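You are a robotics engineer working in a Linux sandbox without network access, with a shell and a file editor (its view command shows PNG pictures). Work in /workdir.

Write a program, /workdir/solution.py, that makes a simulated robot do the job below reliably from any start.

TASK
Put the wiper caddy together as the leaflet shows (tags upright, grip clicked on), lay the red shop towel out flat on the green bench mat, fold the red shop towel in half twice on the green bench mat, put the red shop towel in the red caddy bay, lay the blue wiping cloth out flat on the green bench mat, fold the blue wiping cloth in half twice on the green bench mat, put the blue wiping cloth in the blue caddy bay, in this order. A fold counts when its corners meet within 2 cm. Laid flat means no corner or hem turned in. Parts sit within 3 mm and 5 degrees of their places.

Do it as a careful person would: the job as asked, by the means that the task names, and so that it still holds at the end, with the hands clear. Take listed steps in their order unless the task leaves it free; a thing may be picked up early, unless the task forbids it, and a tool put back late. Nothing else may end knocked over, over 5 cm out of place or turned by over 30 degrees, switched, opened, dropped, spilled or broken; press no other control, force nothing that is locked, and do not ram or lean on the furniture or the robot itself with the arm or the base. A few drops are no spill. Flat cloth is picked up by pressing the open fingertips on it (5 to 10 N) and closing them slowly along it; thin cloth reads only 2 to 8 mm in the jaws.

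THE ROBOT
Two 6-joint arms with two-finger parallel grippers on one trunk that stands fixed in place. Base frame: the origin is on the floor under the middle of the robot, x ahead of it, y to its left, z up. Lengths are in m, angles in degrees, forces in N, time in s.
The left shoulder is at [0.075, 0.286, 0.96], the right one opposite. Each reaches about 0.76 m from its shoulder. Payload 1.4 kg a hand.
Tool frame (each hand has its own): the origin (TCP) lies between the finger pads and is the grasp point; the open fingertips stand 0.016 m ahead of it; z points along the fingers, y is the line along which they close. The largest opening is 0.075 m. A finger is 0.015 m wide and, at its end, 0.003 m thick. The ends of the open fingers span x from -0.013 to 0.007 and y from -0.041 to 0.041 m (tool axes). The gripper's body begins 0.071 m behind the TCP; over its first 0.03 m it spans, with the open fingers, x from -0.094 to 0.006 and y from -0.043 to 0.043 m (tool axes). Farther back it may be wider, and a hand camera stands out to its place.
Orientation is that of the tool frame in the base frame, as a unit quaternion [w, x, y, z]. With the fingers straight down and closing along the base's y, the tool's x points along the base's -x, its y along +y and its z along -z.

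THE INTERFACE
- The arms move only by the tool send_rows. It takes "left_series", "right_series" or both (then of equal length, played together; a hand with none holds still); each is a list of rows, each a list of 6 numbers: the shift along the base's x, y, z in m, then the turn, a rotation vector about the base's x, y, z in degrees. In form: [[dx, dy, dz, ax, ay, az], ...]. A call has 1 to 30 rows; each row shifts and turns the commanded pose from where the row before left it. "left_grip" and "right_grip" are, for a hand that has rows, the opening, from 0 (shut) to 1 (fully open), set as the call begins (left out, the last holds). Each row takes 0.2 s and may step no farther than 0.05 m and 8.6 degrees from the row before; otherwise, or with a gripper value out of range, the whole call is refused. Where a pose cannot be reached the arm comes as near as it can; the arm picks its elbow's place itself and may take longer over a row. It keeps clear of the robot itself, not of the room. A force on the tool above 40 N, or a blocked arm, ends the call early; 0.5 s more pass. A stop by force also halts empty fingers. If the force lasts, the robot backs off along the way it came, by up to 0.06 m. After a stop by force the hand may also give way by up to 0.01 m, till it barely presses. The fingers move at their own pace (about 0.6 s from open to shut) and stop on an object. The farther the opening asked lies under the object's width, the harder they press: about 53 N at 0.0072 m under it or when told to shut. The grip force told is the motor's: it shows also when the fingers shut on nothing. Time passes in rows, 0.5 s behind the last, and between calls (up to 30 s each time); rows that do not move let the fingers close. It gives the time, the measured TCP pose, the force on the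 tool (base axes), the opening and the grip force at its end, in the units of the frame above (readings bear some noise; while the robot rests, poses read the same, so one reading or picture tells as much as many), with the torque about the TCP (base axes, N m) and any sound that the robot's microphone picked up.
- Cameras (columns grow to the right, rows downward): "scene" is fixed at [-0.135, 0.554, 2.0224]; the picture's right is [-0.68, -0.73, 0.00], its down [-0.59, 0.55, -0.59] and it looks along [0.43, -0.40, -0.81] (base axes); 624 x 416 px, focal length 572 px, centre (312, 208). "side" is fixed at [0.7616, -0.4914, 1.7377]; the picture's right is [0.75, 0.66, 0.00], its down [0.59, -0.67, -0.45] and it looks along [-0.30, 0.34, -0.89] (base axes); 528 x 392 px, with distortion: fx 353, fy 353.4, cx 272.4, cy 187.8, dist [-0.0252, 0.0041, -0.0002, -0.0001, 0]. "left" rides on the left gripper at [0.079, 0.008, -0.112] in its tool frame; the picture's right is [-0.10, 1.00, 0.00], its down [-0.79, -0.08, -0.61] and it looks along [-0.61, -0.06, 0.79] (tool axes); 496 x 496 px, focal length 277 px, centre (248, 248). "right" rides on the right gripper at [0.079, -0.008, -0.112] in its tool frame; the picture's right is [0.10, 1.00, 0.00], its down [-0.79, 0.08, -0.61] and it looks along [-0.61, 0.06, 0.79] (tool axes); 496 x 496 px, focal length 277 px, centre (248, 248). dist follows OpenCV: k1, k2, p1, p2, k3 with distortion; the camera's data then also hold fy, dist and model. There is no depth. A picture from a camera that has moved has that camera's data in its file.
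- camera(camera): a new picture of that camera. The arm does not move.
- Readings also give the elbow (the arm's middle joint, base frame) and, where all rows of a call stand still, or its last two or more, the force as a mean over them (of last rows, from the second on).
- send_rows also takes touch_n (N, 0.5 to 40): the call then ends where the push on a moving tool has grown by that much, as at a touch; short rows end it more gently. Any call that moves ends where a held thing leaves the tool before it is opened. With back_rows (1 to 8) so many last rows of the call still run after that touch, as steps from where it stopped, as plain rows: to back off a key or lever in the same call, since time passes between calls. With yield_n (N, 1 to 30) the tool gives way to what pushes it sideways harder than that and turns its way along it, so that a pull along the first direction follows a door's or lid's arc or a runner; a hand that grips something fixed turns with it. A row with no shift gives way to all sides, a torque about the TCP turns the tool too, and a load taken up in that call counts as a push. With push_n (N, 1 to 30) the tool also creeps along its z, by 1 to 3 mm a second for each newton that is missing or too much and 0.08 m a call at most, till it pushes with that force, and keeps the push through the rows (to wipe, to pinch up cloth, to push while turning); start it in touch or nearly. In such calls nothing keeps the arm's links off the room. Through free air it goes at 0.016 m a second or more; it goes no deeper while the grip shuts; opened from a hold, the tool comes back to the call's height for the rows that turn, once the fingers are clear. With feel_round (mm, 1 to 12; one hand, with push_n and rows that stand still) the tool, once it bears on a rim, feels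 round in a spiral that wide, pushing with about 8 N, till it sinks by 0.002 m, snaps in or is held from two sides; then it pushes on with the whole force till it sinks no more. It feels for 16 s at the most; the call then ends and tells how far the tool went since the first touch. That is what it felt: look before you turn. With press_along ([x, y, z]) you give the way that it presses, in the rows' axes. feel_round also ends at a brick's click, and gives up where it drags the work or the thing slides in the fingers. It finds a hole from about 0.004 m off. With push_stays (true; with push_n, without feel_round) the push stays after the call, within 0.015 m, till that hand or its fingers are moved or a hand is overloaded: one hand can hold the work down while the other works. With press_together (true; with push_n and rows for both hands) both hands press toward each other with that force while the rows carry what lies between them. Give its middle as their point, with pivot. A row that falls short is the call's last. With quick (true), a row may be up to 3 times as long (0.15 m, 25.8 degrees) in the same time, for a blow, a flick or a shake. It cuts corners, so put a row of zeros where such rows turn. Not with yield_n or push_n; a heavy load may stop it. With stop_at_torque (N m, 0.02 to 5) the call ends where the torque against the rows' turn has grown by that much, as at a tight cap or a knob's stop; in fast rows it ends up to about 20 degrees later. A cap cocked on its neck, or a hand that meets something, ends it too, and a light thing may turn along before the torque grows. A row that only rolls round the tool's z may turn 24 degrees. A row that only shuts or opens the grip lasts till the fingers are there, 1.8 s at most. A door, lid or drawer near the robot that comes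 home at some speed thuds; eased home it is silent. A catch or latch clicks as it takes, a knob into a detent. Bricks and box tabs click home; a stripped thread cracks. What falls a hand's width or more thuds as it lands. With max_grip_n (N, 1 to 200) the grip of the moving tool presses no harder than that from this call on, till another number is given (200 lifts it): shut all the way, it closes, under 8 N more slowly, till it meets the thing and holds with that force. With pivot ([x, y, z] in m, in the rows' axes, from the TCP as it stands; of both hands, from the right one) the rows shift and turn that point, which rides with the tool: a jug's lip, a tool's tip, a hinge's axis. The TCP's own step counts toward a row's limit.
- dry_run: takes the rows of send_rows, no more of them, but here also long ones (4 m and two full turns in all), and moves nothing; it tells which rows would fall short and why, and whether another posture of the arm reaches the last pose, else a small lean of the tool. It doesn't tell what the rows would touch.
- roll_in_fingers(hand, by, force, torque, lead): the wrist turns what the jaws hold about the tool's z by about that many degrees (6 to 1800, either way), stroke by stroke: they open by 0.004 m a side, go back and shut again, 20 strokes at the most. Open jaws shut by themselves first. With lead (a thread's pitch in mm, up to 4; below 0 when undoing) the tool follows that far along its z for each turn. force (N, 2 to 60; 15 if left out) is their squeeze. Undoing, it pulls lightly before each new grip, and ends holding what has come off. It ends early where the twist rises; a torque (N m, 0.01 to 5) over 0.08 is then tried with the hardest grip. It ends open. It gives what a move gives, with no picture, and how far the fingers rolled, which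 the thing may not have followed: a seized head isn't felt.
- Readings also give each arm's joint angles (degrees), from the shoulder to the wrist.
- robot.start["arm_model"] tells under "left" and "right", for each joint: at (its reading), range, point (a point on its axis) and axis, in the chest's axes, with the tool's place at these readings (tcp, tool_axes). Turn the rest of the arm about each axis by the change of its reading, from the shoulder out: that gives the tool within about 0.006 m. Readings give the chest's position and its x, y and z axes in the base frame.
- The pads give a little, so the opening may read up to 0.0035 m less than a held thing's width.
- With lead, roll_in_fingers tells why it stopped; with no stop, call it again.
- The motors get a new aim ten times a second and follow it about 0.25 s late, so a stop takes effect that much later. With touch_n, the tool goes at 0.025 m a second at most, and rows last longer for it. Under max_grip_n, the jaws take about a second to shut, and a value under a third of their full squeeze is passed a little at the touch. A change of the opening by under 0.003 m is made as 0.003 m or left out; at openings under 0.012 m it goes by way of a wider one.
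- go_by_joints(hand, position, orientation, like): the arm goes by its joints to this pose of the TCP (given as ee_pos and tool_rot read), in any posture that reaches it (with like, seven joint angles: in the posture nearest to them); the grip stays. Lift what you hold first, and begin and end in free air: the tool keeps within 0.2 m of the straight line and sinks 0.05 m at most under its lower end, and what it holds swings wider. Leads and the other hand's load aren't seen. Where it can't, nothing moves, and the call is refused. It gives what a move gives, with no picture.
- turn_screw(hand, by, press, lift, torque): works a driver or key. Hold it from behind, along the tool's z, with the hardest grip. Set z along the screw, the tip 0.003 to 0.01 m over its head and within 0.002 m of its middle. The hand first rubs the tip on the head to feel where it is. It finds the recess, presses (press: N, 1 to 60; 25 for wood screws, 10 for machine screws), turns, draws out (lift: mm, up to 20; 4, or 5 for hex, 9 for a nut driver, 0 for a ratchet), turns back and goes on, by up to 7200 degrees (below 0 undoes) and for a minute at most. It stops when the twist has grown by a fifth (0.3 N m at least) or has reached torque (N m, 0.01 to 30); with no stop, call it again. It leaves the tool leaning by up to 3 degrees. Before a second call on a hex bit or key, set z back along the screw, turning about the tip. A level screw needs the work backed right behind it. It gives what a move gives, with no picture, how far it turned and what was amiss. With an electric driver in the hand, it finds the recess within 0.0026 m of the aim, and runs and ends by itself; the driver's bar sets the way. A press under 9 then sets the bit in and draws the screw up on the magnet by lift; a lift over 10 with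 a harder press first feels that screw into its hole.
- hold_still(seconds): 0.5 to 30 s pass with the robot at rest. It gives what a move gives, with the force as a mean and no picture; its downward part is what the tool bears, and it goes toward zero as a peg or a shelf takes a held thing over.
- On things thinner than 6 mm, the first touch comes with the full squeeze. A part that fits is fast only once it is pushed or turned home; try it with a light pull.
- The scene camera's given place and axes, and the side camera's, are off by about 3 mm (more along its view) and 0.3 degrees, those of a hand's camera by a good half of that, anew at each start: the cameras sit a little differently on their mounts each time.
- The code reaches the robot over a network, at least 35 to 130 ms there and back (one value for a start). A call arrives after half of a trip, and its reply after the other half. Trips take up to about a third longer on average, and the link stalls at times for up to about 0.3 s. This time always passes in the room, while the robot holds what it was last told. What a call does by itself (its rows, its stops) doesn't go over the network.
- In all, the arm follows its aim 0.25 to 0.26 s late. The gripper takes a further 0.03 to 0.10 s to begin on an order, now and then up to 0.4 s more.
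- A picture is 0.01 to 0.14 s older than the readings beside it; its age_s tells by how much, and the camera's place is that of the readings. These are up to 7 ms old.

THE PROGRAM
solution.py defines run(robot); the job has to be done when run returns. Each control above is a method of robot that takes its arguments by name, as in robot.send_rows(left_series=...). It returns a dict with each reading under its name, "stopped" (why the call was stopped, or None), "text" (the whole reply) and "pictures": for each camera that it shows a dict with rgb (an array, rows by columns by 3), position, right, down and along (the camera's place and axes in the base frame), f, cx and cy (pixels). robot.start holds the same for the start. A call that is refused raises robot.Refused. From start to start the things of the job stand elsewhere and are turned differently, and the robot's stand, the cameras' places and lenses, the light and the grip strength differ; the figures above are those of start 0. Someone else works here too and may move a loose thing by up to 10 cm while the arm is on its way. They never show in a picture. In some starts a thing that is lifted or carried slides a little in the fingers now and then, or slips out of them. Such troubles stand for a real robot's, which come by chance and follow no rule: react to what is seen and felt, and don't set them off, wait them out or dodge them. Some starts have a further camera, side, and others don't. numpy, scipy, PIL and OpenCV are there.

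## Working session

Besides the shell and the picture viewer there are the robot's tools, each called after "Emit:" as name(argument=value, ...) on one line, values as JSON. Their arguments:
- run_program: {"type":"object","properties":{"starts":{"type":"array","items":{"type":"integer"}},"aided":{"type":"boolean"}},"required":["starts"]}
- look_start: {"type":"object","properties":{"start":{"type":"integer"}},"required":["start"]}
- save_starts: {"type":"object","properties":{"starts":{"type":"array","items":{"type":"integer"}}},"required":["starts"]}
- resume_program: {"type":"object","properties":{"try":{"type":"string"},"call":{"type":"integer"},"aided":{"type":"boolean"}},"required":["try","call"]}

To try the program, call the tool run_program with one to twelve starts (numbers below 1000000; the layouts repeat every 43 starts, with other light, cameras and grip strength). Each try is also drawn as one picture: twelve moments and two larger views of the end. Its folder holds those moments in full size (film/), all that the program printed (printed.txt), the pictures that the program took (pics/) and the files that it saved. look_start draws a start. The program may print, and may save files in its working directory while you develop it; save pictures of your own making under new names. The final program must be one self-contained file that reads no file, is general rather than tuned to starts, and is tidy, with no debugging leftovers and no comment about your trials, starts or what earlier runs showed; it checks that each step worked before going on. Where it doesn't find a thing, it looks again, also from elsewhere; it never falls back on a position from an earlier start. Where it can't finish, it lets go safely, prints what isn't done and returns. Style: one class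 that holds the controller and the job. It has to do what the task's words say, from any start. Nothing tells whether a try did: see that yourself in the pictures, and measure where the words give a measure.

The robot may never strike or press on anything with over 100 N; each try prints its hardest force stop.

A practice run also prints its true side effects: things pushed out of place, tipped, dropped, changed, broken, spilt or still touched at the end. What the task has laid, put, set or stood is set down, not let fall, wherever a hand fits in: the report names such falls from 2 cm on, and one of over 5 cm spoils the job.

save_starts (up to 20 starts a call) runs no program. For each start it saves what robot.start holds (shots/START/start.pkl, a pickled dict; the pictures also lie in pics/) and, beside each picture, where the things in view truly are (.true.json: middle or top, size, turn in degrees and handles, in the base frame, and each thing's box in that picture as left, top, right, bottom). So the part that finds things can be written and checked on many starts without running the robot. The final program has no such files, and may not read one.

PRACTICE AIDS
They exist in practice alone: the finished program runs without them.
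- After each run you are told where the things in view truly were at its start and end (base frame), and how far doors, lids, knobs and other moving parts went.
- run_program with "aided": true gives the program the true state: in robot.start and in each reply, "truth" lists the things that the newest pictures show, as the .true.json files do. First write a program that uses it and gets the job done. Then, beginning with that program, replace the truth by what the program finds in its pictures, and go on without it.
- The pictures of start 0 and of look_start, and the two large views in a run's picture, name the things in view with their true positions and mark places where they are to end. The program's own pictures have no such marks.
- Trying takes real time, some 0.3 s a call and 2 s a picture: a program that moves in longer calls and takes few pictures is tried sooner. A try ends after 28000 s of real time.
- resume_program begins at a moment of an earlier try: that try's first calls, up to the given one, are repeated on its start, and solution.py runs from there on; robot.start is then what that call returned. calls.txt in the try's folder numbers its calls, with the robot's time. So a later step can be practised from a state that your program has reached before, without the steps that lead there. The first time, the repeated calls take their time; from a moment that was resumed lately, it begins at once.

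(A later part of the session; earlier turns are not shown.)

```bash
cd /workdir && cat src/10_head.py
```

```text
"""Assemble the wiper caddy, then spread, fold and stow the two cloths.

Places are in metres in the bench frame: its origin is on the bench top under
the middle of the green mat, x runs away from the robot, y to its left, z up.
A pose is a pair (position, rotation matrix).
"""
import itertools
import re

import cv2
import numpy as np
from scipy.ndimage import gaussian_filter1d, maximum_filter1d
from scipy.optimize import least_squares, minimize
from scipy.spatial.transform import Rotation

HANDS = ('left', 'right')
SIDE = {'left': 1, 'right': -1}
OTHER = {'left': 'right', 'right': 'left'}
X, Y, Z = np.eye(3)

# The robot.
FINGERS_DOWN = np.diag([-1.0, 1.0, -1.0])
ARM_FOOT = np.array([0.06, 0.3, 0.96])
SHOULDER_OFFSET, UPPER_ARM, WRIST_LINK = 0.02, 0.264, 0.074
FOREARM = np.array([0.245, 0.0, 0.06])
WRIST_TO_TCP = np.array([0.044, 0.0, 0.1663])
TOOL_IN_WRIST = np.array([[0.0, 0.0, 1.0], [0.0, 1.0, 0.0], [-1.0, 0.0, 0.0]])
JOINT_RANGE = np.radians([[-148, 173], [-88, 118], [30, 175], [-88, 88], [2, 178], [-118, 118]])
JOINT_STIFFNESS = np.array([80.0, 80.0, 80.0, 10.0, 10.0, 10.0])
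TRUNK_FRONT, TRUNK_TOP, NEAREST_REACH = 0.16, 0.9, 0.17
FULL_OPENING = 0.075
FINGERTIP = 0.016
# Balls (x, y, z in the tool frame, radius) that cover the fingers, the gripper and its camera.
HAND_BALLS = np.array([[-0.003, 0, 0.0, 0.018], [-0.02, 0, -0.03, 0.03], [-0.02, 0.025, -0.065, 0.03],
                       [-0.02, -0.025, -0.065, 0.03], [-0.072, 0.025, -0.065, 0.03], [-0.072, -0.025, -0.065, 0.03],
                       [-0.048, 0, -0.11, 0.036], [-0.048, 0, -0.16, 0.036], [0.03, 0, -0.118, 0.014],
                       [0.077, 0, -0.118, 0.022]])
FINGER_OUTLINE = np.array([[0.004, 0, 0.018], [0.004, 0.003, 0.018], [0.003, 0.029, -0.056], [0.003, 0.029, -0.07],
                           [0.003, 0, -0.07], [-0.05, 0, -0.028], [-0.095, 0, -0.045]])
BODY_OUTLINE = np.array([[0.003, 0, -0.052], [0.003, 0.05, -0.052], [0.0, 0.05, -0.11], [0.0, 0, -0.11]])
# Spread of the terms that make up an arm's pose error, as error_terms() orders them.
ERROR_SPREAD = np.r_[[0.03] * 6, [0.01] * 3, [0.012] * 2, [0.0025] * 3, 0.0023, [0.0005] * 5,
                     [0.012] * 3, [0.003] * 12, [0.0005] * 3]
POSE_NOISE = np.r_[[0.0007] * 3, [0.0015] * 3]

# The bench, the mat and the caddy.
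BENCH_HEIGHT = 0.74
MAT_HALF, MAT_TOP = 0.165, 0.002
PATCH_HALF, PATCH_TOP = np.array([0.06, 0.065]), 0.005
BAY_X = {'red': -0.0972, 'blue': 0.0972}
CADDY_HALF, CADDY_TOP = np.array([0.193, 0.1]), 0.05

# The cloths, and the part of the bench that is mapped to find them.
CLOTH_SIDE, CLOTH_TOP = 0.27, 0.004
MAP_LOW, MAP_HIGH, MAP_STEP = np.array([-0.3, -0.22]), np.array([0.38, 0.6]), 0.0015


# ---------------------------------------------------------------- geometry

def unit(vector):
    vector = np.asarray(vector, float)
    return vector / (np.linalg.norm(vector, axis=-1, keepdims=True) + 1e-12)


def length(vector):
    return np.linalg.norm(vector, axis=-1)


def cross(a, b):
    return a[..., 0] * b[..., 1] - a[..., 1] * b[..., 0]


def turn(axis, degrees):
    return from_rotvec(np.radians(degrees) * unit(axis))


def from_rotvec(vector):
    return cv2.Rodrigues(np.asarray(vector, float))[0]


def to_rotvec(rotation):
    return Rotation.from_matrix(rotation).as_rotvec()


def heading(vector):
    return np.degrees(np.arctan2(vector[1], vector[0]))


def toward(degrees):
    return np.array([np.cos(np.radians(degrees)), np.sin(np.radians(degrees)), 0.0])


def wrap(degrees, period=360):
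    return (degrees + period / 2) % period - period / 2


def at_height(point, z):
    return np.array([point[0], point[1], z])


def shifted(pose, shift):
    return pose[0] + shift, pose[1]


def compose(outer, inner):
    return outer[0] + outer[1] @ inner[0], outer[1] @ inner[1]


def inverse(pose):
    return -pose[1].T @ pose[0], pose[1].T


def carried(pose, points):
    """Points given in the frame of the pose, in the outer frame."""
    return np.asarray(points, float) @ pose[1].T + pose[0]


def nudged(pose, twist, about=None):
    """The pose shifted by twist[:3] and turned by twist[3:] about a point (its origin if left out)."""
    about = pose[0] if about is None else about
    rotation = from_rotvec(twist[3:6])
    return about + twist[:3] + rotation @ (pose[0] - about), rotation @ pose[1]


def hand_rotation(yaw, lean=0.0, lean_heading=None):
    """Fingers down and turned by yaw, then with their tips swung out toward lean_heading."""
    lean_heading = yaw if lean_heading is None else lean_heading
    return turn(toward(lean_heading - 90), lean) @ turn(Z, yaw) @ FINGERS_DOWN


def swing_and_yaw(rotation):
    """Split a hand's rotation into the swing from straight down (a rotation vector) and the yaw."""
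    swing = unit(np.cross(-Z, rotation[:, 2])) * np.arccos(np.clip(-rotation[2, 2], -1, 1))
    return swing, heading(-(from_rotvec(-swing) @ rotation)[:, 0])


def jacobian(function, x):
    value = function(x)
    return value, np.stack([(function(x + 1e-6 * e) - value) / 1e-6 for e in np.eye(len(x))], 1)


# ---------------------------------------------------------------- the arms, in the robot's base frame

def arm_joints(hand, pose):
    """The joint angles for a tool pose, and the least room to a limit (below 0: out of reach)."""
    side = SIDE[hand]
    wrist = pose[0] - pose[1] @ WRIST_TO_TCP - ARM_FOOT * [1, side, 1]
    azimuth = np.arctan2(wrist[1], wrist[0])
    c, s = np.cos(azimuth), np.sin(azimuth)
    m = np.array([[c, s, 0], [-s, c, 0], [0, 0, 1]]) @ pose[1] @ TOOL_IN_WRIST.T
    pitch, sway, roll = np.arctan2(-m[2, 0], m[0, 0]), np.arcsin(np.clip(m[1, 0], -1, 1)), np.arctan2(-m[1, 2], m[1, 1])
    out = np.hypot(wrist[0], wrist[1]) - SHOULDER_OFFSET - WRIST_LINK * np.cos(pitch)
    up = wrist[2] + WRIST_LINK * np.sin(pitch)
    forearm = length(FOREARM)
    stretch = (out ** 2 + up ** 2 - UPPER_ARM ** 2 - forearm ** 2) / (2 * UPPER_ARM * forearm)
    bend = np.arccos(np.clip(stretch, -1, 1))
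    shoulder = np.arctan2(out, up) - np.arctan2(forearm * np.sin(bend), UPPER_ARM + forearm * np.cos(bend))
    elbow = bend + np.arctan2(FOREARM[2], FOREARM[0])
    q = np.array([-side * azimuth, shoulder, elbow, pitch - shoulder - elbow + np.pi / 2,
                  np.pi / 2 + side * sway, -side * roll])
    return q, min((q - JOINT_RANGE[:, 0]).min(), (JOINT_RANGE[:, 1] - q).min(), 1.5 * (1 - stretch))


def arm_axes(hand, q):
    """The direction of each joint's axis, a point on it, and the tool's pose."""
    side = SIDE[hand]
    base = from_rotvec(-side * q[0] * Z)
    upper = base @ from_rotvec(q[1] * Y)
    fore = upper @ from_rotvec((q[2] - np.pi / 2) * Y)
    link = fore @ from_rotvec(q[3] * Y)
    wrist = link @ from_rotvec(side * (q[4] - np.pi / 2) * Z)
    points = np.cumsum([ARM_FOOT * [1, side, 1], SHOULDER_OFFSET * base[:, 0], UPPER_ARM * upper[:, 2],
                        fore @ FOREARM, WRIST_LINK * link[:, 0], 0.035 * wrist[:, 0]], axis=0)
    axes = np.array([-side * Z, base[:, 1], base[:, 1], base[:, 1], side * link[:, 2], -side * wrist[:, 0]])
    tool = wrist @ from_rotvec(-side * q[5] * X) @ TOOL_IN_WRIST
    return axes, points, (points[4] + tool @ WRIST_TO_TCP, tool)


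def arm_balls(hand, pose):
    """The centres and radii of balls that cover the hand and then the arm."""
    axes, points, _ = arm_axes(hand, arm_joints(hand, pose)[0])
    raised = points[2] + 0.05 * unit(np.cross(points[3] - points[2], axes[2]))
    centres = np.vstack([carried(pose, HAND_BALLS[:, :3]), points[4] + 0.066 * SIDE[hand] * axes[4],
                         np.linspace(points[3], raised, 6), np.linspace(points[2], points[1], 5)])
    return centres, np.r_[HAND_BALLS[:, 3], 0.046, 0.052, [0.056] * 5, 0.066, [0.056] * 4]


def ball_gap(a, b):
    return (length(a[0][:, None] - b[0][None]) - a[1][:, None] - b[1][None]).min()


def error_terms(hand, pose, play):
    """How the true tool moves off its reading (6 x n) with each source of error: joint zeros,
    the arm's mounting, the hand's mounting, backlash, sag under weight and eccentric encoders."""
    q = arm_joints(hand, pose)[0]
    axes, points, _ = arm_axes(hand, q)
    joints = np.c_[np.cross(axes, pose[0] - points), axes]
    masses = np.array([1.3, 1.0, 0.45, 0.4, 0.7])
    centres = np.r_[(points[1:4] + points[2:5]) / 2, [points[5], points[5] + 0.05 * pose[1][:, 2]]]
    loads = [2 * masses[i - 1:] @ np.cross(centres[i - 1:] - points[i], -Z) @ axes[i] for i in (1, 2, 3)]
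    nothing = np.zeros((3, 3))
    return np.vstack([joints, np.eye(3, 6), np.c_[np.cross([X, Y], pose[0] - points[0]), [X, Y]],
                      np.c_[nothing, pose[1].T], joints * play[:, None], joints[1:4] * np.c_[loads],
                      joints * np.sin(q)[:, None], joints * np.cos(q)[:, None], np.c_[pose[1].T, nothing]]).T


# ---------------------------------------------------------------- pictures

def project(view, points, camera=None):
    """The pixels at which a picture shows the points."""
    position, rotation = camera or view['camera']
    local = (np.asarray(points, float) - position) @ rotation
    flat = local[..., :2] / np.maximum(local[..., 2:], 1e-3)
    square = np.minimum((flat ** 2).sum(-1, keepdims=True), 2)
    return flat * (1 + square * (view['lens'][0] + square * view['lens'][1])) * view['focus'] + view['centre']


def rays(view, pixels, camera=None):
    bent = (np.asarray(pixels, float) - view['centre']) / view['focus']
    flat = bent
    for _ in range(3 if view['lens'].any() else 0):
        square = (flat ** 2).sum(-1, keepdims=True)
        flat = bent / (1 + square * (view['lens'][0] + square * view['lens'][1]))
    return unit(np.concatenate([flat, np.ones(flat.shape[:-1] + (1,))], -1) @ (camera or view['camera'])[1].T)


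def on_plane(view, pixels, z, camera=None):
    """The points at height z that a picture shows at the pixels."""
    position = (camera or view['camera'])[0]
    direction = rays(view, pixels, camera)
    return position + direction * ((z - position[2]) / np.minimum(direction[..., 2], -1e-3))[..., None]


def sample(image, pixels, outside=0):
    """The image's values between pixels."""
    pixels = np.asarray(pixels, np.float32)
    count = pixels.size // 2
    grid = np.resize(pixels, (count // 1024 + 1, 1024, 2))
    values = cv2.remap(image, grid, None, cv2.INTER_LINEAR, borderMode=cv2.BORDER_CONSTANT, borderValue=[outside] * 3)
    return values.reshape((-1,) + image.shape[2:])[:count].reshape(pixels.shape[:-1] + image.shape[2:])


def disc(radius):
    return cv2.getStructuringElement(cv2.MORPH_ELLIPSE, (2 * radius + 1, 2 * radius + 1))


def colour_masks(rgb):
    r, g, b = np.moveaxis(cv2.GaussianBlur(rgb.astype(np.float32), (0, 0), 0.8) + 4, 2, 0)
    masks = {'green': (g > 1.18 * r) & (g > 1.07 * b),
             'red': (r > 1.3 * g) & (r > 1.3 * b) & (r - g > 2.2 * (g - b)),
             'blue': (b > 1.42 * r) & (b > 1.17 * g)}
    return {name: mask.astype(np.uint8) for name, mask in masks.items()}


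def outline_points(view, mask, spacing=3):
    """Points on a mask's outline, exact to a part of a pixel, where a light grey lies beyond it."""
    mask = cv2.morphologyEx(mask, cv2.MORPH_OPEN, disc(1))
    lines = [c[::spacing, 0] for c in cv2.findContours(mask, cv2.RETR_LIST, cv2.CHAIN_APPROX_NONE)[0] if len(c) > 30]
    points = np.vstack(lines + [np.zeros((0, 2))])
    points = points[((points > 5) & (points < np.array(mask.shape[::-1]) - 6)).all(1)]
    if not len(points):
        return points
    soft = cv2.GaussianBlur(mask.astype(np.float32), (0, 0), 2)
    normals = -unit(sample(np.dstack([cv2.Sobel(soft, -1, 1, 0), cv2.Sobel(soft, -1, 0, 1)]), points))
    sideways = normals[:, None, ::-1] * [1, -1]
    for _ in range(3):
        across = points[:, None] + np.linspace(-3.5, 3.5, 15)[:, None] * normals[:, None]
        profile = sum(sample(view['image'], across + k * sideways) for k in (-1, 0, 1)) / 3
        beyond = profile[:, -2:].mean(1)
        contrast = profile[:, :2].mean(1) - beyond
        inside = ((profile - beyond[:, None]) * contrast[:, None]).sum(2) / (length(contrast)[:, None] ** 2 + 1e-6)
        offset = inside[:, 2:-2].sum(1) / 2 - 2.75
        points = points + np.clip(offset, -2, 2)[:, None] * normals
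    grey = (beyond.min(1) > 70) & (beyond.max(1) < 1.3 * beyond.min(1))
    return points[grey & (abs(offset) < 0.6) & (length(contrast) > 30)]


def rectangle_misfit(view, pixels, camera, place, half):
    """How far (in pixels) outline points lie off the edge of a level rectangle."""
    points = on_plane(view, pixels, place[0][2], camera)
    off = (abs(carried(inverse(place), points)[:, :2]) - half).max(1)
    return off / length(points - camera[0]) * view['focus'][0]


def robust_fit(misfit, covariance, scales):
    """Gauss-Newton fit from a prior that shuts out ever more of the strays; gives the
    solution, the information that the picture holds about it, and the misfit left."""
    prior = np.linalg.inv(covariance)
    x = np.zeros(len(prior))
    for scale in scales:
        off, slope = jacobian(misfit, x)
        weighted = slope.T / (1 + (off / scale) ** 2) ** 2 / scale ** 2
        information = weighted @ slope
        x = x - np.linalg.solve(information + prior, weighted @ off + prior @ x)
    return x, information, misfit(x)


def hidden_pixels(view, opening, balls):
    """The part of a picture that the camera's own gripper (if it has one) and the arms' balls may hide."""
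    hidden = np.zeros(view['image'].shape[:2], np.uint8)
    for side in (1, -1) if 'tool' in view else ():
        for outline in (FINGER_OUTLINE + [0, opening / 2, 0], BODY_OUTLINE):
            pixels = project(view, carried(view['tool'], outline * [1, side, 1]))
            cv2.fillConvexPoly(hidden, cv2.convexHull(np.clip(pixels, -3000, 3000).astype(np.int32)), 1)
    for centre, radius in balls:
        sight = centre - view['camera'][0]
        if unit(sight) @ view['camera'][1][:, 2] > 0.3:
            across = unit(np.cross(sight, view['camera'][1][:, 0]))
            rim = [centre + radius * turn(sight, angle) @ across for angle in range(0, 360, 30)]
            cv2.fillConvexPoly(hidden, np.clip(project(view, rim), -3000, 3000).astype(np.int32), 1)
    return cv2.dilate(hidden, disc(4))


def level_grid(low, high, step, z):
    xs, ys = np.arange(low[0], high[0], step), np.arange(low[1], high[1], step)
    return np.stack(np.broadcast_arrays(xs[:, None], ys[None, :], z), -1)


def cloth_shape(colour, views):
    """A cloth as seen from above: its mask on the bench's map, outline, area, middle and corners,
    and the points of the outline beyond which no view has seen; None if there is no cloth."""
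    grid = level_grid(MAP_LOW, MAP_HIGH, MAP_STEP, CLOTH_TOP)
    share, known = np.ones(grid.shape[:2], np.float32), np.zeros(grid.shape[:2], bool)
    for view in views:
        pixels = project(view, grid)
        clear = sample(view['clear'].astype(np.float32), pixels) > 0.99
        share = np.where(clear, np.minimum(share, sample(view[colour].astype(np.float32), pixels)), share)
        known |= clear
    mask = cv2.morphologyEx((known & (share > 0.5)).astype(np.uint8), cv2.MORPH_OPEN, disc(1))
    lines = cv2.findContours(cv2.morphologyEx(mask, cv2.MORPH_CLOSE, disc(2)), cv2.RETR_EXTERNAL, cv2.CHAIN_APPROX_NONE)[0]
    line = max(lines, key=cv2.contourArea, default=None)
    if line is None or cv2.contourArea(line) * MAP_STEP ** 2 < 0.005:
        return None
    mask = cv2.drawContours(np.zeros_like(mask), [line], -1, 1, -1)
    cells = line[:, 0, ::-1]
    outline = even_loop(MAP_LOW + MAP_STEP * cells)
    return {'colour': colour, 'mask': mask, 'outline': outline, 'area': mask.sum() * MAP_STEP ** 2,
            'depth': cv2.distanceTransform(mask, cv2.DIST_L2, 5) * MAP_STEP,
            'middle': grid[mask > 0].mean(0)[:2], 'corners': outline_corners(outline),
            'unseen': (MAP_LOW + MAP_STEP * cells)[cv2.erode(known.astype(np.uint8), disc(2))[tuple(cells.T)] == 0]}


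def on_map(image, points):
    return sample(image, ((np.asarray(points)[..., :2] - MAP_LOW) / MAP_STEP)[..., ::-1])


def pinch_spot(cloth, target, yaw, width):
    """The point nearest the target at which both fingertips, that far apart, come down on the cloth."""
    points = level_grid(target - 0.06, target + 0.06, 0.002, 0.0).reshape(-1, 3)
    depth = np.min([on_map(cloth['depth'], points + way * (width / 2 + 0.002) * toward(yaw + 90) + end * toward(yaw))
                    for way in (1, -1) for end in (-0.007, 0.005)], 0)
    return points[np.argmin(length(points[:, :2] - target) + 10 * np.maximum(0.008 - depth, 0)), :2]


def even_loop(points):
    """A closed line, smoothed, running anticlockwise in steps of one millimetre."""
    points = gaussian_filter1d(points, 1.2, axis=0, mode='wrap')
    if cross(points, np.roll(points, -1, 0)).sum() < 0:
        points = points[::-1]
    points = np.r_[points, points[:1]]
    run = np.r_[0, np.cumsum(length(np.diff(points, axis=0)))]
    return np.stack([np.interp(np.arange(0, run[-1], 0.001), run, axis) for axis in points.T], 1)


def fit_line(points):
    """A point on the best line through the points, and its direction from the first toward the last."""
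    middle = points.mean(0)
    direction = np.linalg.svd(points - middle, full_matrices=False)[2][0]
    return middle, direction * np.sign(direction @ (points[-1] - points[0]))


def outline_corners(outline):
    """The jutting corners of an outline, with the direction of both sides and how far each runs straight."""
    back, ahead = outline - np.roll(outline, 14, 0), np.roll(outline, -14, 0) - outline
    bend = np.degrees(np.arctan2(cross(back, ahead), (back * ahead).sum(1)))
    corners = []
    for index in np.flatnonzero((bend > 28) & (bend == maximum_filter1d(bend, 31, mode='wrap'))):
        sides, runs = [], []
        for way in (-1, 1):
            points = outline[(index + way * np.arange(4, 400)) % len(outline)]
            sides.append(fit_line(points[:28])[1])
            runs.append(next((n for n in range(16, 390, 4)
                              if abs(cross(unit(points[n] - points[0]), points[:n] - points[0])).max() > 0.002 + 2e-5 * n),
                             390) * 0.001)
        corners.append({'index': index, 'point': outline[index], 'sides': sides, 'runs': runs,
                        'inward': unit(sides[0] + sides[1]),
                        'angle': np.degrees(np.arccos(np.clip(sides[0] @ sides[1], -1, 1)))})
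    return corners


def corner_merit(corner):
    """How much a corner of the outline looks like a corner of the cloth itself, from 0 to 1."""
    square = np.exp(-((corner['angle'] - 90) / 20) ** 2)
    pointed = np.clip((100 - corner['angle']) / 30, 0, 1)
    return square * np.prod(np.minimum(1, np.array(corner['runs']) / 0.06)) + 0.35 * pointed * (1 - square)


def likely_hems(cloth):
    """Pairs of the outline's corners with their merit, those first that most look like the ends of one hem."""
    hems = []
    for a, b in itertools.permutations(cloth['corners'], 2):
        span = b['point'] - a['point']
        between = np.roll(cloth['outline'], -a['index'], 0)[:(b['index'] - a['index']) % len(cloth['outline'])]
        bulge = cross(between - a['point'], unit(span)).max()
        share = length(span) / CLOTH_SIDE
        straight = np.exp(-bulge / 0.025) * share ** 2
        if share > 0.4:
            merit = (0.25 + corner_merit(a)) * (0.25 + corner_merit(b)) * (0.15 + straight if share < 1.05 else 0.05)
            hems.append((merit, a, b))
    return sorted(hems, key=lambda hem: -hem[0])
```

```bash
cd /workdir && cat dev/logbot.py dev/mock.py dev/dv.py dev/tops.py dev/crop.py dev/seq.sh tools/mont.py exp/e7.py
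```

```text
import pickle,time,numpy as np,cv2,os
class Log:
    """dev wrapper: records every call"""
    def __init__(s,robot):
        s._r=robot; s.start=robot.start; s.Refused=robot.Refused; s.n=0; s.f=open('log.pkl','wb'); s.t0=time.time()
        os.makedirs('im',exist_ok=True)
        s.truth={}
        s._rec('start',{},robot.start,0)
    def _rec(s,name,kw,r,dt):
        d=dict(r); P={}
        for c,p in (r.get('pictures') or {}).items():
            p=dict(p); fn='im/%04d_%s.png'%(s.n,c); cv2.imwrite(fn,p.pop('rgb')[...,::-1],[cv2.IMWRITE_PNG_COMPRESSION,1]); p['file']=fn; P[c]=p
        d['pictures']=P
        for t in r.get('truth') or []: s.truth[t['name']]=t
        pickle.dump((s.n,name,kw,d,dt),s.f); s.f.flush()
    def __getattr__(s,name):
        fn=getattr(s._r,name)
        def call(**kw):
            t=time.time(); s.n+=1
            r=fn(**kw); s._rec(name,kw,r,time.time()-t); return r
        return call
def load(run,pics=True):
    out=[]
    with open(run+'/log.pkl','rb') as f:
        while True:
            try: e=pickle.load(f)
            except Exception: break
            if pics:
                for p in e[3]['pictures'].values(): p['rgb']=cv2.imread(run+'/'+p['file'])[...,::-1].copy()
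            out.append(e)
    return out
"""kinematic mock: python3 dev/mock.py [start]"""
import sys,os,pickle,shutil,numpy as np,cv2,time
sys.path.insert(0,'/workdir'); import solution as S
from scipy.spatial.transform import Rotation as Ro
class Refused(Exception): pass
class Mock:
    Refused=Refused
    def __init__(s):
        s.st=pickle.load(open('/workdir/shots/0/start.pkl','rb')); s.t=0; s.P={}; s.op={h:0.075 for h in S.HANDS}
        for h in S.HANDS:
            w,x,y,z=s.st[h+'_tool_rot']; s.P[h]=(np.array(s.st[h+'_ee_pos']),Ro.from_quat([x,y,z,w]).as_matrix())
        s.mount={h:S.compose(S.inverse(s.P[h]),S.CaddyJob.given_camera(s.st['pictures'][h])) for h in S.HANDS}
        s.rng=np.random.default_rng(0); s.k=0; s.draw(); s.start=dict(s.read(),pictures={c:s.pic(c) for c in s.st['pictures']})
    def draw(s):
        s.map=np.full((1600,1200,3),170,np.uint8)
        def poly(p,c): cv2.fillPoly(s.map,[((np.array(p)+[0.425,0.8])*1000).astype(np.int32)],c)
        sq=np.array([[1,1],[-1,1],[-1,-1],[1,-1]])
        poly(sq*0.165,(50,120,90)); poly(sq*S.PATCH_HALF+[0.04-0.097,-0.305],(190,50,50)); poly(sq*S.PATCH_HALF+[0.04+0.097,-0.305],(60,100,200))
        c=(170,60,60) if int(sys.argv[1] if len(sys.argv)>1 else 0)%2==0 else (60,100,190)
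        if s.k==0: poly(sq*0.07+s.rng.normal(0,0.02,(4,2))+[-0.06,0.33],c)
        else: poly(sq*0.13@S.turn(S.Z,s.rng.normal(0,20)/s.k**2)[:2,:2]+s.rng.normal(0,0.03,(4,2))/s.k**3,c)
    def pic(s,c):
        p=dict(s.st['pictures'][c]); cam=S.compose(s.P[c],s.mount[c]) if c in S.HANDS else S.CaddyJob.given_camera(p)
        p['position']=cam[0]; p['right'],p['down'],p['along']=cam[1].T; H,W=p['rgb'].shape[:2]
        v={'camera':cam,'focus':np.array([p['f']]*2),'centre':np.array([p['cx'],p['cy']])-0.5,'lens':np.array(p.get('dist',[0,0])[:2],float)}
        g=S.on_plane(v,np.dstack(np.meshgrid(np.arange(W),np.arange(H))),0.743)
        p['rgb']=cv2.GaussianBlur(cv2.remap(s.map,((g[...,:2]+[0,0.8])*1000).astype(np.float32),None,1,borderValue=(150,150,150)),(0,0),0.7); return p
    def truth(s):
        return [dict(name=n,centre=[0.4,0,0.75],top=[0.425,0,0.742],own_corners=[[0.4,0,0.75]]*4,lies_open=0.5,yaw=0,tilt=0) for n in ('green bench mat','red shop towel','blue wiping cloth','divider','red tag','blue tag','carry grip')]
    def read(s,stopped=None):
        r={'time':s.t,'stopped':stopped,'text':'time','pictures':{},'truth':s.truth()}
        for h in S.HANDS:
            x,y,z,w=Ro.from_matrix(s.P[h][1]).as_quat(); r.update({h+'_ee_pos':s.P[h][0].tolist(),h+'_tool_rot':[w,x,y,z],h+'_opening':max(0.0015,s.op[h]),h+'_grip_force':50,h+'_ft_force':[0,0,0],h+'_moment':[0,0,0]})
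        return r
    def camera(s,camera): return {'pictures':{camera:s.pic(camera)},'truth':s.truth()}
    def hold_still(s,seconds): s.t+=seconds; return s.read()
    def send_rows(s,**k):
        laid=False
        for h in S.HANDS:
            rows=k.get(h+'_series',[]); assert len(rows)<=30
            if h+'_grip' in k:
                assert rows; laid|=s.op[h]==0 and k[h+'_grip']>0 and s.P[h][0][2]<0.78; s.op[h]=k[h+'_grip']*0.075
            for r in rows:
                f=3 if k.get('quick') else 1
                assert S.length(r[:3])<=0.05*f and S.length(r[3:])<=8.6*f
                s.P[h]=S.nudged(s.P[h],np.r_[r[:3],np.radians(r[3:])])
            if rows: n=len(rows)
        if laid: s.k+=1; s.draw()
        s.t+=0.6+0.2*n; return s.read()
d='/tmp/mock/x_start%s'%(sys.argv[1] if len(sys.argv)>1 else 0); shutil.rmtree(d,True); os.makedirs(d); os.chdir(d)
t=time.time(); m=Mock(); S.run(m); print('ok sim %.0f real %.0f'%(m.t,time.time()-t))
import sys,pickle,cv2,numpy as np
sys.path.insert(0,'/workdir/dev'); sys.path.insert(0,'/workdir/tools')
from lib import *
from mont import montage
from logbot import load
np.set_printoptions(precision=4,suppress=True,linewidth=200)
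def views(run,pics=True):
    out={}
    with open('/workdir/runs/%s/views.pkl'%run,'rb') as f:
        while True:
            try: v=pickle.load(f)
            except Exception: break
            out[v['n']]=v
    for v in out.values(): v['run']=run
    if pics:
        for v in out.values(): fill(v)
    return out
def fill(v):
    rgb=cv2.imread('/workdir/runs/%s/im/%04d_%s.png'%(v['run'],v['n'],v['name']))[...,::-1]
    v['image']=rgb.astype(np.float32); v.update(colour_masks(rgb)); return v
def bgr(im): return np.ascontiguousarray(np.clip(im,0,255).astype(np.uint8)[...,::-1])
def label(i,t,y=12):
    cv2.putText(i,t,(3,y),0,0.42,(0,0,0),3);cv2.putText(i,t,(3,y),0,0.42,(0,255,255),1); return i
class Off(CaddyJob):
    def __init__(s,v):
        s.bench=v['bench']; s.caddy=v['caddy']; s.v=v
        s.play={h:np.zeros(6) for h in HANDS}; s.error={h:np.zeros(len(ERROR_SPREAD)) for h in HANDS}
    def pose(s,h): return s.v['hands'][h][0]
    def opening(s,h): return s.v['hands'][h][1]
_fill=fill
def fill(v):
    _fill(v); j=Off(v); name=v['name']
    balls=[b for h in HANDS if h!=name for b in zip(*j.balls(h,j.pose(h)))]
    v['clear']=1-hidden_pixels(v,j.opening(name) if name in HANDS else 0,balls); return v
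def true(v,name,key='centre'): return np.array(v['truth'][name][key])-np.array(v['truth']['green bench mat']['top'])+MAT_TOP*Z
NAME = {'red': 'red shop towel', 'blue': 'blue wiping cloth'}
"""tops.py run starts... : rectified surveys, one row per start (robot at the bottom)"""
from dv import *
def allp(f):
    out=[]
    try:
        with open(f,'rb') as h:
            while True: out.append(pickle.load(h))
    except Exception: return out
def topview(vs,lo=(-0.24,-0.21),hi=(0.21,0.24),step=0.002):
    G=level_grid(lo,hi,step,CLOTH_TOP)[::-1,::-1]; im=np.zeros(G.shape); best=np.full(G.shape[:2],9.0)
    for v in vs:
        if 'image' not in v: fill(v)
        px=project(v,G); d=np.where(sample(v['clear'].astype(np.float32),px)>0.99,length(G-v['camera'][0]),9.0)
        m=d<best; im[m]=sample(v['image'],px)[m]; best=np.minimum(best,d)
    px=lambda p:(int((G[0,0,1]-p[1])/step),int((G[0,0,0]-p[0])/step))
    return bgr(im),px
if __name__=='__main__':
    rows=[]; step=float(sys.argv[2]); N=int(sys.argv[3])
    for s in sys.argv[4:]:
        run='%s_start%s'%(sys.argv[1],s); V=views(run,False); C=allp('/workdir/runs/%s/cloths.pkl'%run); P=dict(allp('/workdir/runs/%s/plans.pkl'%run)); row=[]
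        for n,c in C:
            ns=c.get('ns') or [k for k in V if n-5<=k<=n and 'tool' in V[k] and V[k]['tool'][0][2]>0.15]
            im,px=topview([V[k] for k in ns],step=step); nm=NAME[c['colour']]
            if nm in V[n]['truth']:
                for k,p in enumerate(true(V[n],nm,'own_corners')): cv2.circle(im,px(p),2,[(0,255,255),(255,255,255),(0,0,0),(255,0,255)][k],-1)
            for h,pose in P.get(n,{}).items(): cv2.line(im,px(carried(pose,[0,0.016,0.016])),px(carried(pose,[0,-0.016,0.016])),(0,255,0),1)
            row.append(label(im,'%s/%d %.2f'%(s,n,V[n]['truth'].get(nm,{}).get('lies_open',0))))
        rows+=row+[row[0]*0]*(-len(row)%N)
    cv2.imwrite('/workdir/v/a.png',montage(rows,N))
"""crop.py run cols size x y z half n..."""
from dv import *
V=views(sys.argv[1],False); S=int(sys.argv[3]); p=np.array(sys.argv[4:7],float); half=float(sys.argv[7]); ims=[]
for n in map(int,sys.argv[8:]):
    v=fill(V[n]); c=project(v,p); r=half/((p-v['camera'][0])@v['camera'][1][:,2])*v['focus'][0]; k=S/2/r
    ims.append(label(cv2.warpAffine(bgr(v['image']),np.array([[k,0,S/2-k*c[0]],[0,k,S/2-k*c[1]]]),(S,S),flags=cv2.INTER_CUBIC),'%d %s'%(n,v['name'])))
cv2.imwrite('/workdir/v/a.png',montage(ims,int(sys.argv[2])))
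for d in $(ls -dv runs/$1_start*); do grep -E '^(TOP|PINCH|NO PAIR|LOST)' $d/dev.txt | awk -v s=${d##*start} 'BEGIN{printf "%s: ",s} /^TOP/{printf " %.2f ", $4} /^LOST/{printf "L"} /^PINCH/{printf "%s%s",substr($1,6),substr($2,1,1)} END{print ""}'; done; cat runs/$1_start*/dev.txt | grep -E '>>' | cut -c1-130 | sed 's/[0-9.]\+/N/g' | sort | uniq -c | sort -rn | head
import sys,cv2,numpy as np
def montage(ims,cols,scale=1):
    h=max(i.shape[0] for i in ims); w=max(i.shape[1] for i in ims)
    rows=(len(ims)+cols-1)//cols
    M=np.zeros((rows*h,cols*w,3),np.uint8)
    for k,i in enumerate(ims):
        if i.ndim==2: i=cv2.cvtColor(i,cv2.COLOR_GRAY2BGR)
        r,c=divmod(k,cols); M[r*h:r*h+i.shape[0],c*w:c*w+i.shape[1]]=i
    if scale!=1: M=cv2.resize(M,None,fx=scale,fy=scale,interpolation=cv2.INTER_AREA if scale<1 else cv2.INTER_CUBIC)
    return M
if __name__=='__main__':
    out,cols,scale=sys.argv[1],int(sys.argv[2]),float(sys.argv[3])
    ims=[]
    for f in sys.argv[4:]:
        i=cv2.imread(f)
        if scale!=1: i=cv2.resize(i,None,fx=scale,fy=scale,interpolation=cv2.INTER_AREA if scale<1 else cv2.INTER_CUBIC)
        lab='/'.join([p for p in f.split('/') if p not in('pics','film','shots')][-2:])[:-4]
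        cv2.putText(i,lab,(3,12),0,0.42,(0,0,0),3);cv2.putText(i,lab,(3,12),0,0.42,(0,255,255),1); ims.append(i)
    cv2.imwrite(out,montage(ims,cols))
def draw_out(j,cloth,rng):
    h='left' if cloth['middle'][1]>0.08 else rng.choice(HANDS); W=0.05; best=None
    for c in cloth['corners']:
        o=j.pinch_options(h,cloth,c['point']+0.02*c['inward'],W)
        if o:
            sc=length(c['point']-cloth['middle'])+0.06*corner_merit(c)-0.012*o[0][0]+rng.normal(0,0.01)
            if best is None or sc>best[0]: best=sc,o[0][1],c
    j.park(OTHER[h]); P={h:best[1]}; c=best[2]
    pickle.dump((j.robot.n-1,P),open('plans.pkl','ab'))
    ok=j.pinch(P,W); j.picture(h); say('PINCH1',ok,j.opening(h))
    if not ok: j.shift([h],0.1*Z); return False
    j.move({h:[j.reach_down(h,at_height(0.6*cloth['middle']+0.4*c['point'],0.40)),j.reach_down(h,[0.0,-0.13*SIDE[h],0.41]),j.reach_down(h,[-0.0,0.12*SIDE[h],0.06]),j.reach_down(h,[-0.0,0.16*SIDE[h],0.026])]},speed=0.2)
    j.let_go([h],0.05); j.held=[j.tips(h)[:2]]; return True
def hem(j,cloth,rng):
    best=None; W=rng.choice([0.036,0.046]); H=rng.choice([0.016,0.024]); sweep=rng.choice([0,0.015]); tilt=rng.choice([0,2.5]); j.squeeze=int(rng.choice([15,200]))
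    fresh=lambda c: 0.45 if any(length(c['point']-p)<0.07 for p in j.held) else 1
    hems=sorted([(m*fresh(a)*fresh(b),a,b) for m,a,b in likely_hems(cloth)],key=lambda t:-t[0])
    for score,a,b in hems[:5]:
        if best and score<best[0]: break
        for l,r in ((a,b),(b,a)):
            if abs(wrap(heading(l['point']-r['point'])-90))>100: continue
            u=unit(r['point']-l['point']); n=np.array([-u[1],u[0]]); n*=np.sign(n@(cloth['middle']-l['point']))
            P,cost=j.pinch_pair(cloth,{'left':l['point']+0.018*l['inward']+(W/2+H-0.013)*n,'right':r['point']+0.018*r['inward']+(W/2+H-0.013)*n},W)
            if P and (best is None or score/(1+0.1*cost)>best[0]): best=(score/(1+0.1*cost),P,l,r,cost,np.sign(cross(n,u)))
    if best is None: say('NO PAIR'); return draw_out(j,cloth,rng)
    _,P,l,r,cost,way=best
    say('PAIR',best[0],cost,way,[(c['point'],int(c['angle']),c['runs']) for c in (l,r)],[j.wrist_state(h,P[h]).round() for h in HANDS])
    pickle.dump((j.robot.n,P),open('plans.pkl','ab'))
    ok=j.pinch(P,W); say('PINCH2',ok,[j.opening(h) for h in HANDS])
    for h in HANDS: j.picture(h)
    if not ok:
        j.shift(HANDS,-0.022*Z,speed=0.06); j.let_go(HANDS,W); return False
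    line=j.tips('left')-j.tips('right'); w=min(length(line),0.3); rot=wrap(90-heading(line))
    yaws={h:np.clip(j.wrist_state(h,P[h])[3]+rot,-28*SIDE[h]-85,-28*SIDE[h]+85) for h in HANDS}
    def both(x,z,w): return {h:j.tips_pose(h,np.array([x*way,SIDE[h]*w/2+max(0,length(line)-0.25)/2,z]),hand_rotation(yaws[h],10 if abs(yaws[h])>45 and yaws[h]*SIDE[h]<0 else 0)) for h in HANDS}
    go(j,[{h:shifted(j.aim(h),0.08*Z) for h in HANDS},both(-0.05,0.32,w)])
    for k in range(5):
        w+=0.025; go(j,[both(-0.05,0.32,w)],speed=0.1); got=length(j.tips('left')-j.tips('right')); say('WIDTH',w,got)
        if w-got>0.015 or w>0.3: break
    w=got+j.tense
    say(j.true(j.nm,'own_corners').tolist())
    if not j.holds_cloth(HANDS): say('LOST')
    drop=CLOTH_SIDE-W-H; end=CLOTH_SIDE/2-W-H-0.012
    go(j,[both(-0.18,0.29,w),both(-0.18,drop+0.02,w),both(-0.13,drop-0.02,w),both(end-0.03,0.04,w),both(end,0.025,w)],speed=0.18)
    def pressed(x,w,f,t=0): return {h:j.pushing(h,nudged(p,np.r_[0,0,0,0,np.radians(t)*way,0],carried(p,FINGERTIP*Z)),-f*Z) for h,p in both(x,0.005,w).items()}
    go(j,[both(end-sweep,0.007,w),pressed(end-sweep,w,j.f2,tilt)],speed=0.04)
    go(j,[pressed(end+W/2+0.012,w,j.f2,tilt)],speed=0.07,openings=dict.fromkeys(HANDS,W+0.004),max_grip_n=200)
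    for h in HANDS: j.picture(h)
    j.held=[j.tips(h)[:2]+[0.03*way,0] for h in HANDS]
    go(j,[both(end+W/2+0.014,0.02,got),both(end+W/2+0.014,0.1,got)])
    say('LAID',j.robot.n,W,H,sweep,tilt,j.squeeze,way,j.robot.truth[j.nm]['lies_open'])
    return True
def run(robot):
    j=Dev(robot); j.calibrate(); j.set_fingers({'left':0.0}); j.mark('cal')
    s=int(os.getcwd().split('start')[-1]); col=('red','blue')[s%2]; j.nm=NAME[col]; rng=np.random.default_rng(s)
    j.force=7; j.squeeze=200; j.tense=0.012; j.f2=4.5; j.held=[]; say('VAR',col,j.f2)
    for k in range(3):
        if draw_out(j,j.whole_cloth(col,[]),rng): break
    for rep in range(9):
        cloth=top(j,col); j.mark('seen')
        if rep==8 or time.time()-j.t0>1600: break
        hem(j,cloth,rng)
```

```bash
cd /workdir && grep -h "MARK" runs/016_start0/dev.txt | head -12; ls runs/003_start0/pics; cat shots/0/pics/*scene*.true.json 2>/dev/null | head -c 5000; ls shots/0 shots/0/pics
```

```text
### MARK cal call 27 real 55 sim 34.2
### MARK seen call 42 real 161 sim 57.6
### MARK seen call 59 real 278 sim 84.5
### MARK seen call 79 real 392 sim 116.2
### MARK seen call 102 real 553 sim 155.7
### MARK seen call 121 real 682 sim 186.5
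### MARK seen call 139 real 792 sim 208.7
### MARK seen call 160 real 903 sim 244.1
### MARK seen call 179 real 994 sim 278.0
### MARK seen call 195 real 1064 sim 307.9
000_left.json
000_left.png
000_right.json
000_right.png
000_scene.json
000_scene.png
000_side.json
000_side.png
002_left.json
002_left.png
004_left.json
004_left.png
006_left.json
006_left.png
009_left.json
009_left.png
011_left.json
011_left.png
013_right.json
013_right.png
016_right.json
016_right.png
018_right.json
018_right.png
020_right.json
020_right.png
023_right.json
023_right.png
025_right.json
025_right.png
027_right.json
027_right.png
029_right.json
029_right.png
032_right.json
032_right.png
034_right.json
034_right.png
036_right.json
036_right.png
037_scene.json
037_scene.png
038_side.json
038_side.png
{"time_s": 0.0, "things": [{"name": "divider", "centre": [0.343, -0.488, 0.788], "size": [0.192, 0.005, 0.084], "yaw": -26.0, "tilt": 0, "foot_top_z": [0.746, 0.83], "box": [449, 133, 484, 193]}, {"name": "red tag", "centre": [0.505, -0.484, 0.781], "size": [0.06, 0.004, 0.07], "yaw": -14.0, "tilt": 0, "foot_top_z": [0.746, 0.816], "box": [415, 115, 431, 144]}, {"name": "blue tag", "centre": [0.684, -0.457, 0.781], "size": [0.06, 0.004, 0.07], "yaw": 1.0, "tilt": 0, "foot_top_z": [0.746, 0.816], "box": [364, 90, 381, 116]}, {"name": "carry grip", "centre": [0.725, -0.234, 0.753], "size": [0.09, 0.024, 0.026], "yaw": 82.0, "tilt": 0, "foot_top_z": [0.74, 0.766], "box": [296, 128, 324, 150]}, {"name": "red shop towel", "centre": [0.385, 0.367, 0.757], "corners": [[0.323, 0.296, 0.741], [0.484, 0.347, 0.751], [0.437, 0.429, 0.753], [0.285, 0.358, 0.749]], "top_z": 0.798, "own_corners": [[0.421, 0.393, 0.741], [0.484, 0.347, 0.751], [0.322, 0.344, 0.741], [0.343, 0.448, 0.748]], "lies_open": 0.26, "box":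 [184, 316, 261, 387]}, {"name": "green bench mat", "top": [0.425, 0.0, 0.742], "size": [0.33, 0.33], "yaw": -90.0}, {"name": "red caddy bay", "top": [0.368, -0.305, 0.744], "size": [0.19, 0.182], "yaw": -90.0}, {"name": "blue wiping cloth", "centre": [0.598, 0.36, 0.759], "corners": [[0.587, 0.279, 0.753], [0.663, 0.379, 0.759], [0.641, 0.471, 0.747], [0.516, 0.359, 0.752]], "top_z": 0.792, "own_corners": [[0.52, 0.364, 0.741], [0.518, 0.301, 0.741], [0.587, 0.279, 0.753], [0.63, 0.467, 0.741]], "lies_open": 0.23, "box": [122, 265, 209, 312]}, {"name": "blue caddy bay", "top": [0.562, -0.305, 0.744], "size": [0.19, 0.182], "yaw": -90.0}, {"name": "divider stand", "centre": [0.343, -0.488, 0.753], "size": [0.16, 0.044, 0.026], "yaw": -26.0, "tilt": 0, "foot_top_z": [0.74, 0.766], "box": [445, 145, 483, 191]}, {"name": "first tag stand", "centre": [0.505, -0.484, 0.753], "size": [0.07, 0.044, 0.026], "yaw": -14.0, "tilt": 0, "foot_top_z": [0.74, 0.766], "box": [408, 128, 433, 149]}, {"name": "wiper caddy", "centre": [0.465, -0.301, 0.765], "size": [0.208, 0.386, 0.05], "yaw": -90.0, "tilt": 0, "foot_top_z": [0.74, 0.79], "box": [319, 114, 469, 240]}]}shots/0:
pics
start.pkl

shots/0/pics:
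000_left.json
000_left.png
000_left.true.json
000_right.json
000_right.png
000_right.true.json
000_scene.json
000_scene.png
000_scene.true.json
000_side.json
000_side.png
000_side.true.json
```

View /workdir/start0/pics/000_side.png

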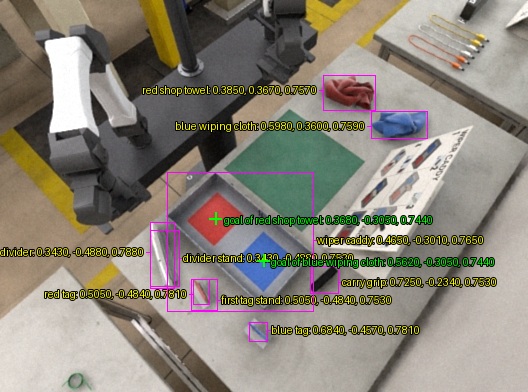

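```bash
cd /workdir && python3 tools/mont.py v/a.png 3 1 runs/003_start0/pics/0{16,18,20,23,25,27}_right.png
```

```text
(no output)
```

View /workdir/v/a.png

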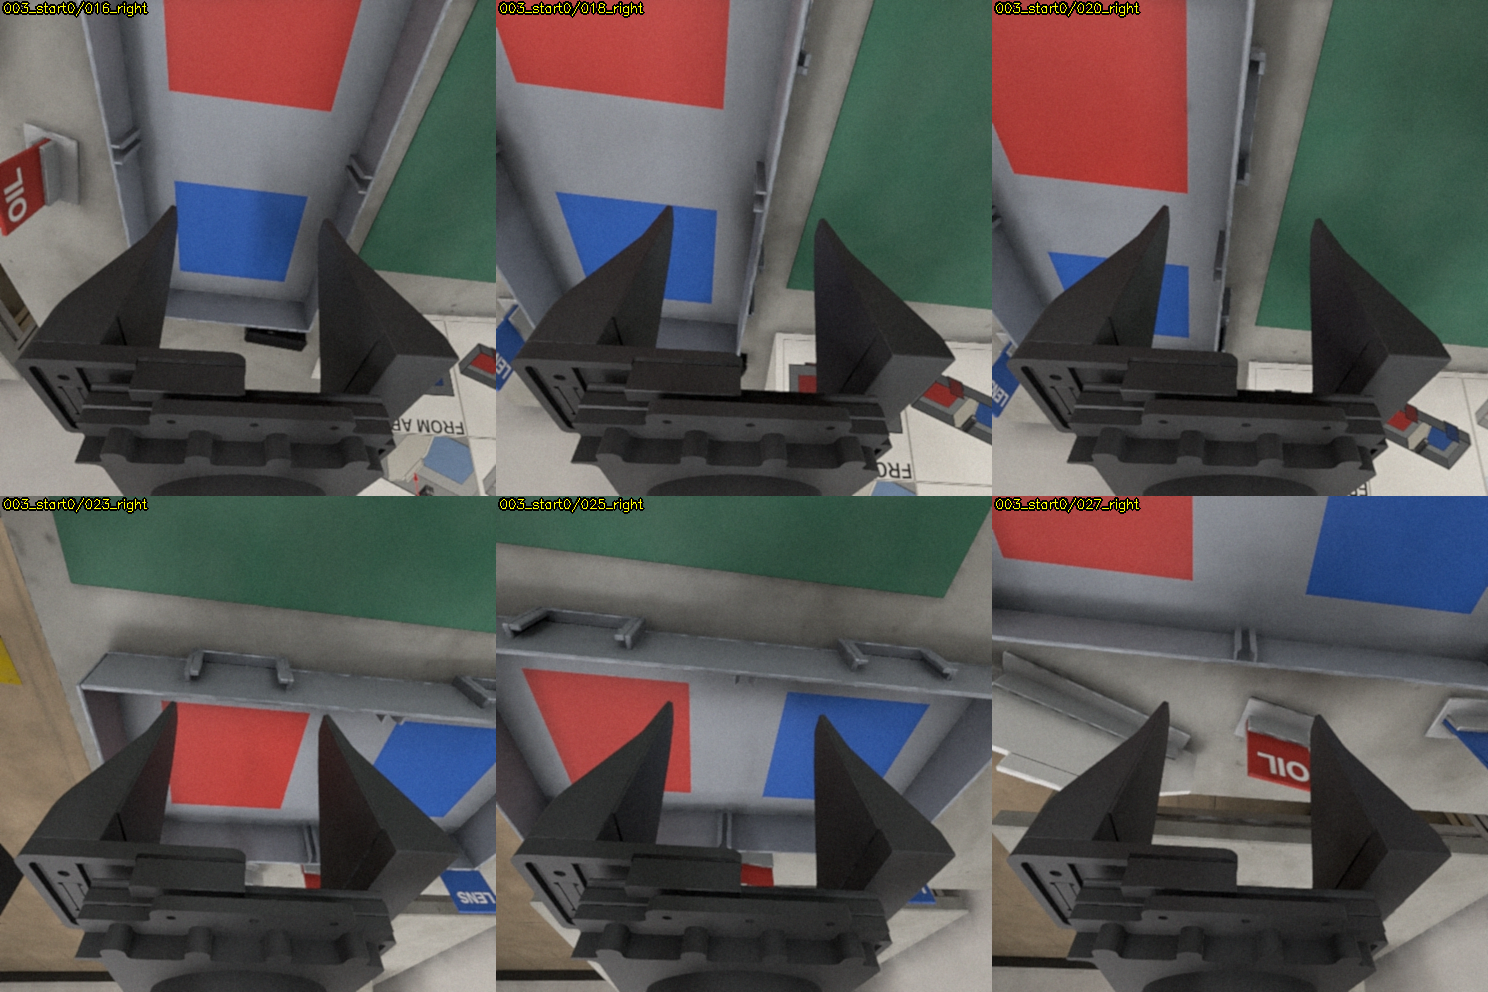

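```bash
cd /workdir && python3 tools/mont.py v/a.png 3 1 runs/003_start0/pics/0{29,32,34,36}_right.png runs/003_start0/pics/00{4,6}_left.png; cat runs/003_start0/calls.txt | head -50 | cut -c1-150; ls runs/003_start0
```

```text
1 1.6 s send_rows
2 1.6 s camera
3 3.2 s send_rows
4 3.3 s camera
5 4.4 s send_rows
6 4.5 s camera
7 5.9 s send_rows
8 5.9 s camera
9 8.1 s send_rows
10 8.1 s camera
11 9.9 s send_rows
12 10.0 s camera
13 11.3 s send_rows
14 11.4 s camera
15 12.6 s send_rows
16 12.6 s camera
17 13.6 s send_rows
18 13.6 s camera
19 16.7 s send_rows
20 16.8 s camera
21 17.9 s send_rows
22 18.0 s camera
23 19.6 s send_rows
24 19.6 s camera
25 21.0 s send_rows
26 21.0 s camera
27 22.4 s send_rows
28 22.4 s camera
29 24.2 s send_rows
30 24.2 s camera
31 25.2 s send_rows
32 25.3 s camera
33 25.4 s camera
34 25.4 s camera
calls.txt
film
film.png
pics
printed.txt
solution.py
```

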